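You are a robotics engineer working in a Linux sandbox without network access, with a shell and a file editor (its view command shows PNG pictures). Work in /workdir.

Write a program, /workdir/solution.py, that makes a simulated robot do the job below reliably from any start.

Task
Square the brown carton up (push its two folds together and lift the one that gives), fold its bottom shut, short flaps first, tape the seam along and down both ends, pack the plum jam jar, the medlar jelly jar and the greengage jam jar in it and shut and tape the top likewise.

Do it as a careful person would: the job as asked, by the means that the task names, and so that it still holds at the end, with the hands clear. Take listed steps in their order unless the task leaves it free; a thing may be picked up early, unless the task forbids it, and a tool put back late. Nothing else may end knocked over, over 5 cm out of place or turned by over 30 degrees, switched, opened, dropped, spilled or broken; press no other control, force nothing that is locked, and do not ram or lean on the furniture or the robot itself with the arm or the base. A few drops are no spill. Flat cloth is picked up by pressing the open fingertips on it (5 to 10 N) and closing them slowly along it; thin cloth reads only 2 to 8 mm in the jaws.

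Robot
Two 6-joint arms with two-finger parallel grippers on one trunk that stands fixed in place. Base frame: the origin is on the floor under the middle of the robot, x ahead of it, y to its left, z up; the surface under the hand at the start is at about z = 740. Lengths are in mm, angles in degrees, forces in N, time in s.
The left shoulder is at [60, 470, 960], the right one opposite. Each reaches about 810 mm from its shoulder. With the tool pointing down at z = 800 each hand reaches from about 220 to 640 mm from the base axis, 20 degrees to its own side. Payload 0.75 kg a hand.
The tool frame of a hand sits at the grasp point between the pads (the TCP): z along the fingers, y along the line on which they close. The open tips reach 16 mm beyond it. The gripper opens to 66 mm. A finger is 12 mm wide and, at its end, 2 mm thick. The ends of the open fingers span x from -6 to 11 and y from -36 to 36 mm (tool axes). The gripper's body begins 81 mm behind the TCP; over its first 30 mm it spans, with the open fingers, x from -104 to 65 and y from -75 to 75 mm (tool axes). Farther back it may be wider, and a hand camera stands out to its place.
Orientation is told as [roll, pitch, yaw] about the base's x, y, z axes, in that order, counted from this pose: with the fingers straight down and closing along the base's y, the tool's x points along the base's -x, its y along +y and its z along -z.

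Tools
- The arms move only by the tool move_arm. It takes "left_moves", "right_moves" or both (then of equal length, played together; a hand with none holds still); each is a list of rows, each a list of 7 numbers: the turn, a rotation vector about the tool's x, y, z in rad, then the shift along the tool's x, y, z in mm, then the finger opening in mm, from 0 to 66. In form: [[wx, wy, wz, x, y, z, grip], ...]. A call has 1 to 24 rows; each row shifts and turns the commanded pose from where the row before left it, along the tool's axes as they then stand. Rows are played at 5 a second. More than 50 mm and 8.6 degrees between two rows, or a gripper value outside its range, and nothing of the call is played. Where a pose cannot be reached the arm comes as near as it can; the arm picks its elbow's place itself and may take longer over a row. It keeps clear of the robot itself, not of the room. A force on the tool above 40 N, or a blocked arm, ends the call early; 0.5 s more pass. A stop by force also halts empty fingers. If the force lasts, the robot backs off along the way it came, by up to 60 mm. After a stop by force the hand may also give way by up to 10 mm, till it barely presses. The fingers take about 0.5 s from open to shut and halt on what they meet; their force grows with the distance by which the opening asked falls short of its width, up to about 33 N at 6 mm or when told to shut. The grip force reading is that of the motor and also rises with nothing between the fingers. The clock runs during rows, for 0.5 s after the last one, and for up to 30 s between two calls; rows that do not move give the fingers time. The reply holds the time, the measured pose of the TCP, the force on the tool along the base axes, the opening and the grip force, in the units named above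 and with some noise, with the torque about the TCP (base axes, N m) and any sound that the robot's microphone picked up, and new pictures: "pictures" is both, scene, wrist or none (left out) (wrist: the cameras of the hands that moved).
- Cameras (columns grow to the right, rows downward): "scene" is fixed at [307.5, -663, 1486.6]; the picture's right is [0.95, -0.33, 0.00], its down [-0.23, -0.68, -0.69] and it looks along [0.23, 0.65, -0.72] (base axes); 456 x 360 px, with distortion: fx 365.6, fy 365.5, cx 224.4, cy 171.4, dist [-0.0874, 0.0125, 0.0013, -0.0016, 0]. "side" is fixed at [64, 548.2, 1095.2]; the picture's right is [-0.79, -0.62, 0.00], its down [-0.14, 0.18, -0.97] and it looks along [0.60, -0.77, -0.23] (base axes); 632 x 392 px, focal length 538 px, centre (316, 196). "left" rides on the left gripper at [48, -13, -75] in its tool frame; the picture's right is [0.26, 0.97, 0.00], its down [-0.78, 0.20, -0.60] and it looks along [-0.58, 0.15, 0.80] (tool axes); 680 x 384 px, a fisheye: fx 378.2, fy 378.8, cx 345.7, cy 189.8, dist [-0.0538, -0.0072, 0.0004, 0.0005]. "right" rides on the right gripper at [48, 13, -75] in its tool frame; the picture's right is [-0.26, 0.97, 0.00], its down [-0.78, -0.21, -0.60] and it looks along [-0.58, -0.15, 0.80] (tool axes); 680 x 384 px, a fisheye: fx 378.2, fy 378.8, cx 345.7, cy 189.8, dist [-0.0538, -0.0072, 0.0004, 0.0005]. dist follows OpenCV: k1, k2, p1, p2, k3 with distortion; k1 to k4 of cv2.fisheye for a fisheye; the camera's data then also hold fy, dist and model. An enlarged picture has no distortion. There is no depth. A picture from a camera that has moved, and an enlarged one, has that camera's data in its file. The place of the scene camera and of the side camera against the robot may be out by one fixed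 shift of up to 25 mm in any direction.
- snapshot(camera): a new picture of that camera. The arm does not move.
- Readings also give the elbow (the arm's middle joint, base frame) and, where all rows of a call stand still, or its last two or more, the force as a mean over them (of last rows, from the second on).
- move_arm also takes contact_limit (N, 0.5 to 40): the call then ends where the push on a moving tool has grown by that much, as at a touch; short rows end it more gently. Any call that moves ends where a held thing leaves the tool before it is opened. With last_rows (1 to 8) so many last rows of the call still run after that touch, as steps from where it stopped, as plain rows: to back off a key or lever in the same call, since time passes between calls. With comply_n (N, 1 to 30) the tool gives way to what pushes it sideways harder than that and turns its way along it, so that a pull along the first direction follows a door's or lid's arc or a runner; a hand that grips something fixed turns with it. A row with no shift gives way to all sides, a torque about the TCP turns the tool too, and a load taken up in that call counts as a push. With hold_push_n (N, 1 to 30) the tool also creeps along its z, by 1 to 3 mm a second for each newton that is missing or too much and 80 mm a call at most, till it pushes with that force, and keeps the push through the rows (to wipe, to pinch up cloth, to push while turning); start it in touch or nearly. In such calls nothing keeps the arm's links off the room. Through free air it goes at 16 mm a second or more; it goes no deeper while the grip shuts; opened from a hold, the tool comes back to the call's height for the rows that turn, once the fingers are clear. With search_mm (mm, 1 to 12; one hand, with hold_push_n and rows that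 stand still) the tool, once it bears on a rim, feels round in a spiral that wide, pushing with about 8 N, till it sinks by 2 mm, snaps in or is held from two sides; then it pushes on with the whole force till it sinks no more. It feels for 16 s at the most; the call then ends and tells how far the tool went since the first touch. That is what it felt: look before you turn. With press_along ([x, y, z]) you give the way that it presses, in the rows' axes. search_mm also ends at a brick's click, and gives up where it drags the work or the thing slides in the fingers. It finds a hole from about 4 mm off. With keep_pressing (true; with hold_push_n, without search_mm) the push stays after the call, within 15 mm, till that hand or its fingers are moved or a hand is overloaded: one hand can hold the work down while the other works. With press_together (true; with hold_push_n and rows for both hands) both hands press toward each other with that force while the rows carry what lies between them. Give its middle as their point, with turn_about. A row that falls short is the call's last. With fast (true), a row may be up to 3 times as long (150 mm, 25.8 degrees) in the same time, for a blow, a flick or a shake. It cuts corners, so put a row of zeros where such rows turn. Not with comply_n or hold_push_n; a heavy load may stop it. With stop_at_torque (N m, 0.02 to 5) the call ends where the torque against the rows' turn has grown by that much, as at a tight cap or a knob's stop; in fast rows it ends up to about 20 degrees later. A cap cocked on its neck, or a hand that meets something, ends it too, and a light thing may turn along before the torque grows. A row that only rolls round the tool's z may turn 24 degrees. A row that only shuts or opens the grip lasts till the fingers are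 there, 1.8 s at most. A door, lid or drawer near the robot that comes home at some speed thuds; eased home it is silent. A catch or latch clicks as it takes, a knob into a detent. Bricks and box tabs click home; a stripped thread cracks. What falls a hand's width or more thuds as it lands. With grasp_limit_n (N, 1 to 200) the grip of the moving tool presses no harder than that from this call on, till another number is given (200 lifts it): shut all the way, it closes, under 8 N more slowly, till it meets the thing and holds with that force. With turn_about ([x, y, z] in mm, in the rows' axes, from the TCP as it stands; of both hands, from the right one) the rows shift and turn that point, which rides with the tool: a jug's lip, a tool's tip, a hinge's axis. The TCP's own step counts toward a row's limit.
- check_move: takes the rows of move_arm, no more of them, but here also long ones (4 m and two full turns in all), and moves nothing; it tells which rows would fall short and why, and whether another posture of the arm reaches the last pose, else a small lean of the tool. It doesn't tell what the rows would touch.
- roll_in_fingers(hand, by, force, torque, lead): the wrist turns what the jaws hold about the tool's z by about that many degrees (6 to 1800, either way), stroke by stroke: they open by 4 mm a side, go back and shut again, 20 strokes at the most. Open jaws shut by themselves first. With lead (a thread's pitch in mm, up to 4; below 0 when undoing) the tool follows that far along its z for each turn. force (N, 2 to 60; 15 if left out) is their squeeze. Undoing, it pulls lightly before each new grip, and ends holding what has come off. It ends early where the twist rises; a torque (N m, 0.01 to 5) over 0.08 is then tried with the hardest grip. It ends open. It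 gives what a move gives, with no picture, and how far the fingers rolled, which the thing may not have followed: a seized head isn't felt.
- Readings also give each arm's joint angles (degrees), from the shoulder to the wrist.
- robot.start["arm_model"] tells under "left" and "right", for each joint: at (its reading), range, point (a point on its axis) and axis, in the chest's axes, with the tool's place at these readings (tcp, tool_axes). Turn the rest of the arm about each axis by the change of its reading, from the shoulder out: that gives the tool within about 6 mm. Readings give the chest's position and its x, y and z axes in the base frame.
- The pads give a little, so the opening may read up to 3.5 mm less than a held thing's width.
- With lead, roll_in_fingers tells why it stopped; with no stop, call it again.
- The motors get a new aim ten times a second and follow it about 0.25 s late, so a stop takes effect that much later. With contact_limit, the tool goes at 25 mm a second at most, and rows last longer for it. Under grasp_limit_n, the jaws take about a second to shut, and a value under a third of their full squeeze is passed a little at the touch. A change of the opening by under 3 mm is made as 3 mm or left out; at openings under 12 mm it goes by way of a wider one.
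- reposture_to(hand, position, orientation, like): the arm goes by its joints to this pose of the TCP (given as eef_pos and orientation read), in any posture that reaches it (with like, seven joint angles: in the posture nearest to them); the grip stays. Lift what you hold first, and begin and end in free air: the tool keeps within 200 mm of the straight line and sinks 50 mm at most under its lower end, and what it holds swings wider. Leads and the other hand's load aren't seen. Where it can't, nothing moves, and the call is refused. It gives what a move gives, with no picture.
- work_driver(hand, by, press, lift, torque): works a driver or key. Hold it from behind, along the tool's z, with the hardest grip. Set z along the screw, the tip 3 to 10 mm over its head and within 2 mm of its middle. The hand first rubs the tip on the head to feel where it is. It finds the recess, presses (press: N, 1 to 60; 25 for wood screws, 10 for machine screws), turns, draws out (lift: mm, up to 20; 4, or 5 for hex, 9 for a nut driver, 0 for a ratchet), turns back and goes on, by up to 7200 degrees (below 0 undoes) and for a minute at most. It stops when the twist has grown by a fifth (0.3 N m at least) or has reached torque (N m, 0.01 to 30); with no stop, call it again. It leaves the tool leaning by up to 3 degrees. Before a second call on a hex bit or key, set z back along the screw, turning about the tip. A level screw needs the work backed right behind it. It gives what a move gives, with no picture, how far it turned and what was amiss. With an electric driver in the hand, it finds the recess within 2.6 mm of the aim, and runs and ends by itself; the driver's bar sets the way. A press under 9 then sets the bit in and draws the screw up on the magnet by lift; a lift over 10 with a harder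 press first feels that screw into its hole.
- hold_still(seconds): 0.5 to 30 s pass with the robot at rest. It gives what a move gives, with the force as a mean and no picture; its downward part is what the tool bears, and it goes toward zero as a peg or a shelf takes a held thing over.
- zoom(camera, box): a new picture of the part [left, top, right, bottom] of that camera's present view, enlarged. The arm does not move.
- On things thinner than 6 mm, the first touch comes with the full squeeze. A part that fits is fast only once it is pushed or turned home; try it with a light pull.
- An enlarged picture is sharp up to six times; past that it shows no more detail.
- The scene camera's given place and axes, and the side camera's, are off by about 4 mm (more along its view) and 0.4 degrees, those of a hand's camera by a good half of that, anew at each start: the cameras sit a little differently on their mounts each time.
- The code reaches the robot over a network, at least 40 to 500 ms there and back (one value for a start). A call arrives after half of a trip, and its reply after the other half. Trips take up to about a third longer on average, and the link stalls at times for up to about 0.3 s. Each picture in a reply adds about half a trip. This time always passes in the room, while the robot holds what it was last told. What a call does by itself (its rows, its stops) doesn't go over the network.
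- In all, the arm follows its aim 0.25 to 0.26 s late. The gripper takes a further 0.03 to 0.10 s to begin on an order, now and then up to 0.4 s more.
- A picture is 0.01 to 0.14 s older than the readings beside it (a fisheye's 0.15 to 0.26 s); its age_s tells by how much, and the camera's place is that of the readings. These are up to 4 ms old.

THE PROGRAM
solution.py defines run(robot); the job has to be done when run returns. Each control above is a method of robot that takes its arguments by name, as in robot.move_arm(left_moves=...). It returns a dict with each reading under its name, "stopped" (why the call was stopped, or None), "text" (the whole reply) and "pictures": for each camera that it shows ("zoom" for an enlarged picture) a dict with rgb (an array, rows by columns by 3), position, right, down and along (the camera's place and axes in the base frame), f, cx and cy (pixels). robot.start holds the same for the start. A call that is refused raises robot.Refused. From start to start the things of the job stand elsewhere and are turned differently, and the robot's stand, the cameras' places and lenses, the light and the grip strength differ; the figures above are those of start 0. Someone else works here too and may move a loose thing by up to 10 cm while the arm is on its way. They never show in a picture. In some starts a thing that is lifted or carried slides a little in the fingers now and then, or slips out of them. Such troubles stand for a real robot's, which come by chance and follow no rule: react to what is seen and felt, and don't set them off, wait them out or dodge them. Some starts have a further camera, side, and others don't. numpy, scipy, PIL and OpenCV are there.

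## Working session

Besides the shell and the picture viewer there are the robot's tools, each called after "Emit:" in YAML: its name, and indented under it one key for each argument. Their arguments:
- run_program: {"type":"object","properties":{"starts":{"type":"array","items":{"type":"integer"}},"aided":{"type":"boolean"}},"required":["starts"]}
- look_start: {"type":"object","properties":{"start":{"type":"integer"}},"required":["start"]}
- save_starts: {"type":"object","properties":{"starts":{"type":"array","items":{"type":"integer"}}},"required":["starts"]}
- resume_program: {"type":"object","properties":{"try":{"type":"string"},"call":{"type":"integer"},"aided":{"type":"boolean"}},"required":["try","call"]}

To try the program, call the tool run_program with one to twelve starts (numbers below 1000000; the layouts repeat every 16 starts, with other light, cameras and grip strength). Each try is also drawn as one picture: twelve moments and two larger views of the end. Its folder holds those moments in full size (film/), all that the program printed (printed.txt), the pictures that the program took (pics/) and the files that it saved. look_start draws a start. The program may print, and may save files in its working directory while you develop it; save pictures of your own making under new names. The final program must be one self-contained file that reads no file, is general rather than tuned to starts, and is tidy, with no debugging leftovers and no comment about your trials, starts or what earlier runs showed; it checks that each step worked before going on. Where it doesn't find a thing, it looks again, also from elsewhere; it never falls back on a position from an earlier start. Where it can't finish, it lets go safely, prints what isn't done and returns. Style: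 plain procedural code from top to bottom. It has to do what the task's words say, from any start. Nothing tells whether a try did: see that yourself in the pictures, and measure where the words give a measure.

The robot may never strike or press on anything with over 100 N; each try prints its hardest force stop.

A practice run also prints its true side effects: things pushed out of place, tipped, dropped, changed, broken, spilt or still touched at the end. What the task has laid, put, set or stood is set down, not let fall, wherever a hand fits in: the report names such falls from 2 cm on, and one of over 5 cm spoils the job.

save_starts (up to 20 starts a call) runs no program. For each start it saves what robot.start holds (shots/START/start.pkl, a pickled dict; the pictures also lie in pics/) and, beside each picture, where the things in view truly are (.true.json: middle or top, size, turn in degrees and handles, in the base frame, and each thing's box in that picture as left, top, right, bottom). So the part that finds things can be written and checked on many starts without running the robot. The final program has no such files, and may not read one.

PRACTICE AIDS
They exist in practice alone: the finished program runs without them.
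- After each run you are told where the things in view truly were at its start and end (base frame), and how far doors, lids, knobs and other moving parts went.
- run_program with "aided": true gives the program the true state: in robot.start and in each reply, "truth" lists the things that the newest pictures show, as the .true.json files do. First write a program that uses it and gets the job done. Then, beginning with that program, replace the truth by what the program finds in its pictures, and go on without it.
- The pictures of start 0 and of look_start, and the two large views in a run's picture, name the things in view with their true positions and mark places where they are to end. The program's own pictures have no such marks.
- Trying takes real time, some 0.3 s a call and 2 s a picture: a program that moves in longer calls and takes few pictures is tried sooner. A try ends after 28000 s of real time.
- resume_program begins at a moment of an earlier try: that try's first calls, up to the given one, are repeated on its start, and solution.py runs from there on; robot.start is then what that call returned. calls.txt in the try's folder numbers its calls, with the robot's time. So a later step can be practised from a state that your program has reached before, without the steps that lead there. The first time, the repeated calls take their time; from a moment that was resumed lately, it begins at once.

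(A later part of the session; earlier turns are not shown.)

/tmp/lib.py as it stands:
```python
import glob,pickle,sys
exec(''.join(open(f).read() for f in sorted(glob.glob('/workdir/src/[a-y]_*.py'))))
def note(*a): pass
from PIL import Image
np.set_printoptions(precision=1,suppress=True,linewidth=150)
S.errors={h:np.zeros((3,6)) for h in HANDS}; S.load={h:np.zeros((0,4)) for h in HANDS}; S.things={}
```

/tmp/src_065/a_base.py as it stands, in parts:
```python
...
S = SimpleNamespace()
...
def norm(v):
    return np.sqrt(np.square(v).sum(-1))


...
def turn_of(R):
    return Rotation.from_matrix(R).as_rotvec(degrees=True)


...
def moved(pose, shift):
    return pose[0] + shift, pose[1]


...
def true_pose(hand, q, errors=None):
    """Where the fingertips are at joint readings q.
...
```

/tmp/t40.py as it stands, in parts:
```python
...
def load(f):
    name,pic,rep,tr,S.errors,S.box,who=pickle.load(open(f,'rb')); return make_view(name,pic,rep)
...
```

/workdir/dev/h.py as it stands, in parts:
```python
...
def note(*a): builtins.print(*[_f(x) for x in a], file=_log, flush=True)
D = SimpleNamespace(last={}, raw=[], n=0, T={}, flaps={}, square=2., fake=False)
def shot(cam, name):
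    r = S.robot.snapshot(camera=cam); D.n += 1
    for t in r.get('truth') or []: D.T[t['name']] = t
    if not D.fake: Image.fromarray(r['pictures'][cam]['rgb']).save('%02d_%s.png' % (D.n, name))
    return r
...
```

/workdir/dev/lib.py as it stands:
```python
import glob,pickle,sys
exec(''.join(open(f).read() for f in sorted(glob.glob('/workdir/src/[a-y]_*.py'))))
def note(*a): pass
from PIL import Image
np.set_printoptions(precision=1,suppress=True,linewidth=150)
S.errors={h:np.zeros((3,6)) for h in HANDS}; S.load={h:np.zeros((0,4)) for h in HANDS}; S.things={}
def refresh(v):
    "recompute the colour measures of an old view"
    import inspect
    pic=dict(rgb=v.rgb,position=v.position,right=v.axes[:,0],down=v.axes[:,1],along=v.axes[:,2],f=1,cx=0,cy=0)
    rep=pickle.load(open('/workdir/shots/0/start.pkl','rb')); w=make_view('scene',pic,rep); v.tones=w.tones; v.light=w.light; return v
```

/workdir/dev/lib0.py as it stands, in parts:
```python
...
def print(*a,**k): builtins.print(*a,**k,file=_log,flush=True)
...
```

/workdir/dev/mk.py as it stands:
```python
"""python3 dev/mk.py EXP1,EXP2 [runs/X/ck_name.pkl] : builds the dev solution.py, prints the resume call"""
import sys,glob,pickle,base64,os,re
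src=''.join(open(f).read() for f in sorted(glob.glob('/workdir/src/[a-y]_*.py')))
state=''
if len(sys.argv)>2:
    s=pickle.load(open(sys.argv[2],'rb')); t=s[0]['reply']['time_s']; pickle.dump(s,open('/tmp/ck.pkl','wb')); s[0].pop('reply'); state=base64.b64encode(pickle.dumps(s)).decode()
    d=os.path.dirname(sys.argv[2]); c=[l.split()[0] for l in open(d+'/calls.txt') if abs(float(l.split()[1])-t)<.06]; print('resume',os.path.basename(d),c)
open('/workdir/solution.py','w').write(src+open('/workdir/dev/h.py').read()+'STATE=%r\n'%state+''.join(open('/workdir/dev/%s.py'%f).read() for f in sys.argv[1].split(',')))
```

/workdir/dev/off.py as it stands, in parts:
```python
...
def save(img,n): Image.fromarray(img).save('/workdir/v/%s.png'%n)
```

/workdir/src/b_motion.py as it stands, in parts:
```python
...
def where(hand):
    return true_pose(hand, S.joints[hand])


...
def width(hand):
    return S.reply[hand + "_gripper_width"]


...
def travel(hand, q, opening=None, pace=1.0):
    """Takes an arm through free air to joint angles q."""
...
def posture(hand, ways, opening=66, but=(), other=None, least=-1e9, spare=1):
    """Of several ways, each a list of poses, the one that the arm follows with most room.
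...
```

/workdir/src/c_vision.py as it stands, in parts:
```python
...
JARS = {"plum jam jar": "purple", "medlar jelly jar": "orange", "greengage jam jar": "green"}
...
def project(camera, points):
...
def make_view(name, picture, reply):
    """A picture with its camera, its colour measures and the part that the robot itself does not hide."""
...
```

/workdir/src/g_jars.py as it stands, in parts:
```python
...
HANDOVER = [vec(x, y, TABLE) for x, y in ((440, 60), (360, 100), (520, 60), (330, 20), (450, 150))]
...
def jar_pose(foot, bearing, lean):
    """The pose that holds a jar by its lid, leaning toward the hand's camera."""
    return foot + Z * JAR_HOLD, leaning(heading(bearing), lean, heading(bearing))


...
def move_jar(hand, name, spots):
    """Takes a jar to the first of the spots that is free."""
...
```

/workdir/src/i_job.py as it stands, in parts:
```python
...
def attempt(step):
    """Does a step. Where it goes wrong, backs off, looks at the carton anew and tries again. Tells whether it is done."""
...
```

View /workdir/v/a.png

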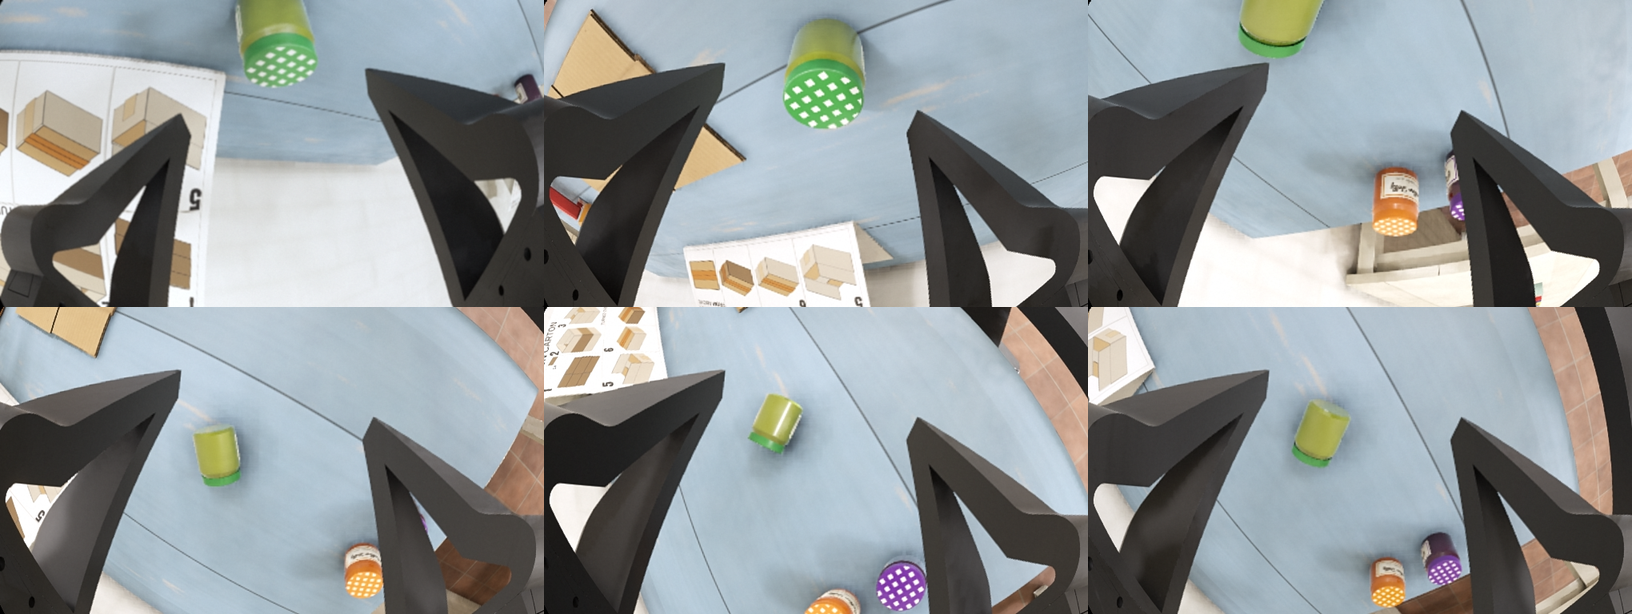

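```bash
cd /workdir; cat > /tmp/t.py <<'E'
exec(open('/workdir/dev/lib.py').read())
for run in ('066_start9','065_start6'):
    sv=pickle.load(open('runs/%s/servo.pkl'%run,'rb')); S.errors=pickle.load(open(sorted(glob.glob('runs/%s/ck_*.pkl'%run))[0],'rb'))[0]['errors']
    L=[(s[0],true_pose('left',s[5]),s[5]) for s in sv if s[1]=='left']; R=[i for i,s in enumerate(sv)]
    for i in range(1,len(sv)-1):
        if sv[i][1]=='left' and sv[i+1][1]=='right' and sv[i][0]=='glide' and sv[i-1][1]=='left' and sv[i-1][0]=='glide':
            a=true_pose('left',sv[i-1][5]); b=true_pose('left',sv[i][5]); print(run,i,a[0],b[0],turn_of(b[1]@a[1].T))
E
python3 /tmp/t.py | head; grep -n -B3 -A6 "left the tool" runs/065_start6/log.txt | cut -c1-150
```

```text
066_start9 30 [406.2 153.  813.2] [519.2 259.9 820.4] [ 0.1 -0.6 15.3]
066_start9 33 [519.8 259.8 821.6] [514.1 265.  914. ] [ 0.2 -0.5  0.2]
066_start9 106 [449.7  64.8 814.7] [528.2 227.1 812.2] [ 0.7 -0.1 19.4]
066_start9 109 [528.5 226.7 813.5] [523.1 230.4 907.6] [-0.2 -0.7 -0.3]
066_start9 126 [465.4 122.6 993.5] [ 472.7  133.9 1031. ] [-0.1  0.1  0.2]
066_start9 143 [465.7 121.6 996. ] [ 472.5  131.8 1032.5] [-0.1  0.1  0.4]
066_start9 160 [468.3 123.  993.7] [ 473.9  132.4 1032.9] [-0.1  0.1  0.4]
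065_start6 281 [352.2 113.2 754. ] [353.5 111.9 742.5] [-0.1 -0.1 -0.1]
8-medlar jelly jar held 15 47 (0.82 0.51 -0.82)
9-greengage jam jar (410 33 0) 0.82 0.95
10-greengage jam jar held 15 46 (0.94 0.43 -0.46)
11:STOP stopped in row 1 (left hand): the held thing left the tool; the commanded pose is now the measured one
12-survey 0.97 C (258 -230 745) yaw -92 up (57 -2 -0) sq 1.5 
13-  is C (266 -226 746) yaw -92 up (57 -2 -0) sq 2 
14-STOP stopped in row 3 (right hand): the force on the tool passed its limit at 42 N (the readings are from after the stop); the commanded pose is no
15-dragged C (270 -221 747) yaw -93 up (57 -3 0) sq 2  L (0 0 0) (1 1 -0) 66 R (0 0 0) (4 4 2) 30
16-survey 1 C (264 -213 747) yaw -85 up (57 5 -0) sq 2.8 
17-  is C (270 -210 746) yaw -85 up (57 5 -0) sq 2 
```

```bash
cd /workdir; grep -c "slipped" runs/066_start*/log.txt | tr '\n' ' '; cat > dev/z4.py <<'E'
JAR_HOLD=34.
def jt(tag,name,hand):
    D.T={}; shot(hand,'j'); t=D.T.get(name)
    if not t: shot('scene','j'); t=D.T.get(name)
    note(tag,t and (np.round(np.array(t['centre'])-where(hand)[0]),t.get('tilt'),t['centre']),width(hand))
_sjd=set_jar_down
def set_jar_down(hand,foot,bearing):
    name,_,lean=S.taken; jt('lifted',name,hand)
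    pose=jar_pose(foot,bearing,lean)
    try: travel(hand, posture(hand, [[moved(pose, Z * 25), pose]], 48)[1])
    finally: jt('carried',name,hand)
    _sjd(hand,foot,bearing)
def experiment():
    attempt(park_jars)
    for k in range(2):
        for name in JARS:
            S.tries=0; attempt(lambda: move_jar('left',name,[HANDOVER,S.parking][k]))
E
python3 dev/mk.py yt,z4 runs/066_start9/ck_1.pkl
```

```text
runs/066_start0/log.txt:0 runs/066_start12/log.txt:0 runs/066_start13/log.txt:0 runs/066_start3/log.txt:0 runs/066_start6/log.txt:0 runs/066_start9/log.txt:2 resume 066_start9 ['59']
```

Emit:
resume_program:
  try: "066_start9"
  call: 59
  aided: true

```text
start 9: the program ran to its end; ended at 1135 s after 656 calls; force stops 0; side effects: none; picture: runs/069_start9/film.png
truly, at the start (base frame, mm): brown carton middle [405.0, -180.0, 742.0], turned -90.0 degrees; plum jam jar middle [334.0, 20.0, 772.0], turned 50.0 degrees; brown carton inside top [363.0, -180.0, 813.0], turned -90.0 degrees; medlar jelly jar middle [402.0, 155.0, 772.0], turned -104.0 degrees; greengage jam jar middle [612.0, -48.0, 772.0], turned 80.0 degrees; brown carton left wall middle [405.0, -150.0, 748.0], turned to 2.0 degrees (shut 90.0, open 0.0); brown carton left bottom flap middle [325.0, -150.0, 748.0], turned to 0.0 degrees (shut 90.0, open 0.0); brown carton front bottom flap middle [321.0, -180.0, 742.0], turned to 0.0 degrees (shut 90.0, open 0.0); brown carton left top flap middle [485.0, -150.0, 748.0], turned to 0.0 degrees (shut 90.0, open 0.0); brown carton back wall middle [405.0, -320.0, 751.0], turned to 178.0 degrees (shut 90.0, open 0.0); brown carton front top flap middle [489.0, -180.0, 742.0], turned to 0.0 degrees (shut 90.0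, open 0.0); brown carton back bottom flap middle [321.0, -320.0, 751.0], turned to 0.0 degrees (shut 90.0, open 0.0); brown carton back top flap middle [489.0, -320.0, 751.0], turned to 0.0 degrees (shut 90.0, open 0.0); brown carton right wall middle [405.0, -350.0, 744.0], turned to 2.0 degrees (shut 90.0, open 0.0); brown carton right bottom flap middle [325.0, -350.0, 744.0], turned to -0.0 degrees (shut 90.0, open 0.0); brown carton right top flap middle [485.0, -350.0, 744.0], turned to -0.0 degrees (shut 90.0, open 0.0)
truly, at the end (base frame, mm): plum jam jar middle [430.0, 139.0, 765.0], turned 5.0 degrees; brown carton inside top [363.0, -180.0, 813.0], turned -90.0 degrees; medlar jelly jar middle [620.0, 325.0, 765.0], turned 52.0 degrees; greengage jam jar middle [612.0, -48.0, 772.0], turned 80.0 degrees; brown carton back bottom flap middle [321.0, -320.0, 751.0], turned to 0.0 degrees (shut 90.0, open 0.0); brown carton right bottom flap middle [325.0, -350.0, 744.0], turned to -0.0 degrees (shut 90.0, open 0.0); brown carton left bottom flap middle [325.0, -150.0, 748.0], turned to 0.0 degrees (shut 90.0, open 0.0); brown carton front bottom flap middle [321.0, -180.0, 742.0], turned to 0.0 degrees (shut 90.0, open 0.0); brown carton back wall middle [405.0, -320.0, 751.0], turned to 178.0 degrees (shut 90.0, open 0.0); brown carton right wall middle [405.0, -350.0, 744.0], turned to 2.0 degrees (shut 90.0, open 0.0); brown carton left wall middle [405.0, -150.0, 748.0], turned to 2.0 degrees (shut 90.0, open 0.0); brown carton back top flap middle [489.0, -320.0, 751.0], turned to 0.0 degrees (shut 90.0, open 0.0); brown carton right top flap middle [485.0, -350.0, 744.0], turned to -0.0 degrees (shut 90.0, open 0.0); brown carton left top flap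 middle [485.0, -150.0, 748.0], turned to 0.0 degrees (shut 90.0, open 0.0); brown carton front top flap middle [489.0, -180.0, 742.0], turned to 0.0 degrees (shut 90.0, open 0.0); red tape gun middle [489.0, -591.0, 769.0], turned 10.0 degrees
truly, parts that move: brown carton left wall turns from 90 (shut) to 0 (open) degrees: 2 at the start, 2 to 2 on the way, 2 at the end; brown carton left bottom flap turns from 90 (shut) to 0 (open) degrees: 0 at the start, 0 to 0 on the way, 0 at the end; brown carton front bottom flap turns from 90 (shut) to 0 (open) degrees: 0 at the start, 0 to 0 on the way, 0 at the end; brown carton left top flap turns from 90 (shut) to 0 (open) degrees: 0 at the start, 0 to 0 on the way, 0 at the end; brown carton back wall turns from 90 (shut) to 0 (open) degrees: 178 at the start, 178 to 178 on the way, 178 at the end; brown carton front top flap turns from 90 (shut) to 0 (open) degrees: 0 at the start, 0 to 0 on the way, 0 at the end; brown carton back bottom flap turns from 90 (shut) to 0 (open) degrees: 0 at the start, 0 to 0 on the way, 0 at the end; brown carton back top flap turns from 90 (shut) to 0 (open) degrees: 0 at the start, 0 to 0 on the way, 0 at the end
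Trouble: the jar has slipped out of the fingers.
Trouble: the medlar jelly jar is not to be seen.
Trouble: the medlar jelly jar is not to be seen.
Trouble: the medlar jelly jar is not to be seen.
Trouble: the medlar jelly jar is not to be seen.
Trouble: the medlar jelly jar is not to be seen.
Trouble: the medlar jelly jar is not to be seen.
Trouble: the medlar jelly jar is not to be seen.
Trouble: the medlar jelly jar is not to be seen.
Trouble: the medlar jelly jar is not to be seen.
Trouble: the arm has no room or reach for a step.
Trouble: the arm has no room or reach for a step.
Trouble: the arm has no room or reach for a step.
Trouble: the arm has no room or reach for a step.
Trouble: the arm has no room or reach for a step.
Trouble: the jar has slipped out of the fingers.
Trouble: the plum jam jar is not to be seen.
Trouble: the plum jam jar is not to be seen.
Trouble: the plum jam jar is not to be seen.
Trouble: the plum jam jar is not to be seen.
Trouble: the medlar jelly jar is not to be seen.
Trouble: the medlar jelly jar is not to be seen.
Trouble: the medlar jelly jar is not to be seen.
Trouble: the medlar jelly jar is not to be seen.
Trouble: the medlar jelly jar is not to be seen.
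Trouble: the arm has no room or reach for a step.
Trouble: the arm has no room or reach for a step.
Trouble: the arm has no room or reach for a step.
Trouble: the arm has no room or reach for a step.
Trouble: the arm has no room or reach for a step.
```

```bash
cd /workdir; cut -c1-150 $(ls -d runs/* | tail -1)/log.txt | grep -v "^  is\|^survey" | head -70
```

```text
medlar jelly jar (406 155 0) 0.67 1
hold jar 49 (2.7 -0.96 1.4)
lifted ((-6 1 -3) 1 (402 156 792)) 49
STOP stopped in row 5 (left hand): the held thing left the tool; the commanded pose is now the measured one
carried ((40 -30 -174) 90 (498 147 765)) 0
TROUBLE park_jars the jar has slipped out of the fingers t 137.6
medlar jelly jar (498 151 0) 0.26 0.47
medlar jelly jar (497 148 0) 0.44 0.65
medlar jelly jar (497 148 0) 0.42 0.64
medlar jelly jar (496 149 0) 0.44 0.62
TROUBLE park_jars the medlar jelly jar is not to be seen t 179.5
medlar jelly jar (497 151 0) 0.25 0.46
medlar jelly jar (497 148 0) 0.43 0.7
medlar jelly jar (495 149 0) 0.33 0.58
medlar jelly jar (494 147 0) 0.44 0.62
medlar jelly jar (495 147 0) 0.45 0.65
medlar jelly jar (495 147 0) 0.44 0.62
TROUBLE park_jars the medlar jelly jar is not to be seen t 231.0
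plum jam jar (338 19.4 0) 0.77 0.93
hold jar 50 (0.55 0.07 -0.45)
lifted ((-5 1 -1) 0 (333 20 792)) 50
carried ((-8 3 -1) 1 (585 402 803)) 49
medlar jelly jar (489 128 0) 0.27 0.32
medlar jelly jar (495 148 0) 0.39 0.53
medlar jelly jar (496 147 0) 0.42 0.58
medlar jelly jar (496 147 0) 0.39 0.61
TROUBLE park_jars the medlar jelly jar is not to be seen t 301.3
medlar jelly jar (488 128 0) 0.23 0.37
medlar jelly jar (496 147 0) 0.39 0.48
medlar jelly jar (496 146 0) 0.42 0.53
medlar jelly jar (496 146 0) 0.39 0.56
TROUBLE park_jars the medlar jelly jar is not to be seen t 341.7
plum jam jar (591 399 0) 0.79 0.9
hold jar 50 (0.57 -0.56 0.53)
lifted ((-9 4 -2) 1 (579 401 790)) 50
carried ((-4 2 -4) 0 (436 57 795)) 50
medlar jelly jar (494 124 0) 0.24 0.43
medlar jelly jar (496 146 0) 0.34 0.49
medlar jelly jar (496 146 0) 0.38 0.53
medlar jelly jar (496 147 0) 0.37 0.55
TROUBLE <lambda> the medlar jelly jar is not to be seen t 387.6
medlar jelly jar (489 128 0) 0.26 0.38
medlar jelly jar (495 148 0) 0.39 0.55
medlar jelly jar (496 148 0) 0.43 0.54
medlar jelly jar (496 148 0) 0.4 0.56
TROUBLE <lambda> the medlar jelly jar is not to be seen t 430.1
medlar jelly jar (488 128 0) 0.21 0.39
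medlar jelly jar (495 147 0) 0.38 0.55
medlar jelly jar (496 148 0) 0.41 0.55
medlar jelly jar (496 148 0) 0.4 0.56
TROUBLE <lambda> the medlar jelly jar is not to be seen t 470.6
medlar jelly jar (488 128 0) 0.25 0.38
medlar jelly jar (496 147 0) 0.37 0.55
medlar jelly jar (496 147 0) 0.39 0.59
medlar jelly jar (496 147 0) 0.39 0.59
TROUBLE <lambda> the medlar jelly jar is not to be seen t 511.1
medlar jelly jar (491 128 0) 0.23 0.33
medlar jelly jar (495 147 0) 0.39 0.52
medlar jelly jar (496 147 0) 0.41 0.55
medlar jelly jar (497 147 0) 0.4 0.57
TROUBLE <lambda> the medlar jelly jar is not to be seen t 553.8
TROUBLE <lambda> the arm has no room or reach for a step t 553.8
TROUBLE <lambda> the arm has no room or reach for a step t 577.2
REACH left:((61 44 18.6 28 82 93) -2.1)
REACH left:((62 48 18.6 27 78 93) -2)
TROUBLE <lambda> the arm has no room or reach for a step t 601.6
REACH left:((61 44 19.6 28 81 93) -0.43)
REACH left:((62 47 19.8 27 78 93) -0.18)
TROUBLE <lambda> the arm has no room or reach for a step t 625.8
REACH left:((61 44 18.6 28 82 93) -1.6)
```

```bash
cd /workdir; cut -c1-150 runs/069_start9/log.txt | grep -E "^(hold|lifted|carried|STOP)"
```

```text
hold jar 49 (2.7 -0.96 1.4)
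lifted ((-6 1 -3) 1 (402 156 792)) 49
STOP stopped in row 5 (left hand): the held thing left the tool; the commanded pose is now the measured one
carried ((40 -30 -174) 90 (498 147 765)) 0
hold jar 50 (0.55 0.07 -0.45)
lifted ((-5 1 -1) 0 (333 20 792)) 50
carried ((-8 3 -1) 1 (585 402 803)) 49
hold jar 50 (0.57 -0.56 0.53)
lifted ((-9 4 -2) 1 (579 401 790)) 50
carried ((-4 2 -4) 0 (436 57 795)) 50
hold jar 49 (0.25 1.2 -0.96)
lifted ((-6 1 -2) 1 (434 63 787)) 49
STOP stopped in row 6 (left hand): the held thing left the tool; the commanded pose is now the measured one
carried ((-65 13 -148) 90 (430 139 765)) 0
```

```bash
cd /workdir; python3 - <<'E'
exec(open('/workdir/dev/lib.py').read())
fs=sorted(glob.glob('runs/069_start9/v*.pkl')); ims=[]; seen=set()
for f in fs+sorted(glob.glob('runs/066_start9/v*.pkl')):
    x=pickle.load(open(f,'rb'))
    if x[-1]!='locate_jar': continue
    S.errors=x[4]; v=make_view(*x[:3])
    for t in x[3]:
        if 'jar' in t['name'] and t.get('tilt',0)>60:
            k=(t['name'],*np.round(v.position/60)); uv=project(v,np.array(t['centre']))
            if k in seen or not(50<uv[0]<630 and 45<uv[1]<340): continue
            seen.add(k); r=45*380/norm(v.position-t['centre'])*1.15
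            ims.append(Image.fromarray(v.rgb).crop((uv[0]-r,uv[1]-r,uv[0]+r,uv[1]+r)).resize((180,180),Image.LANCZOS))
print(len(ims)); M=Image.new('RGB',(180*8,180*((len(ims)+7)//8)))
for i,m in enumerate(ims): M.paste(m,(i%8*180,i//8*180))
M.save('v/a.png')
E
```

```text
29
```

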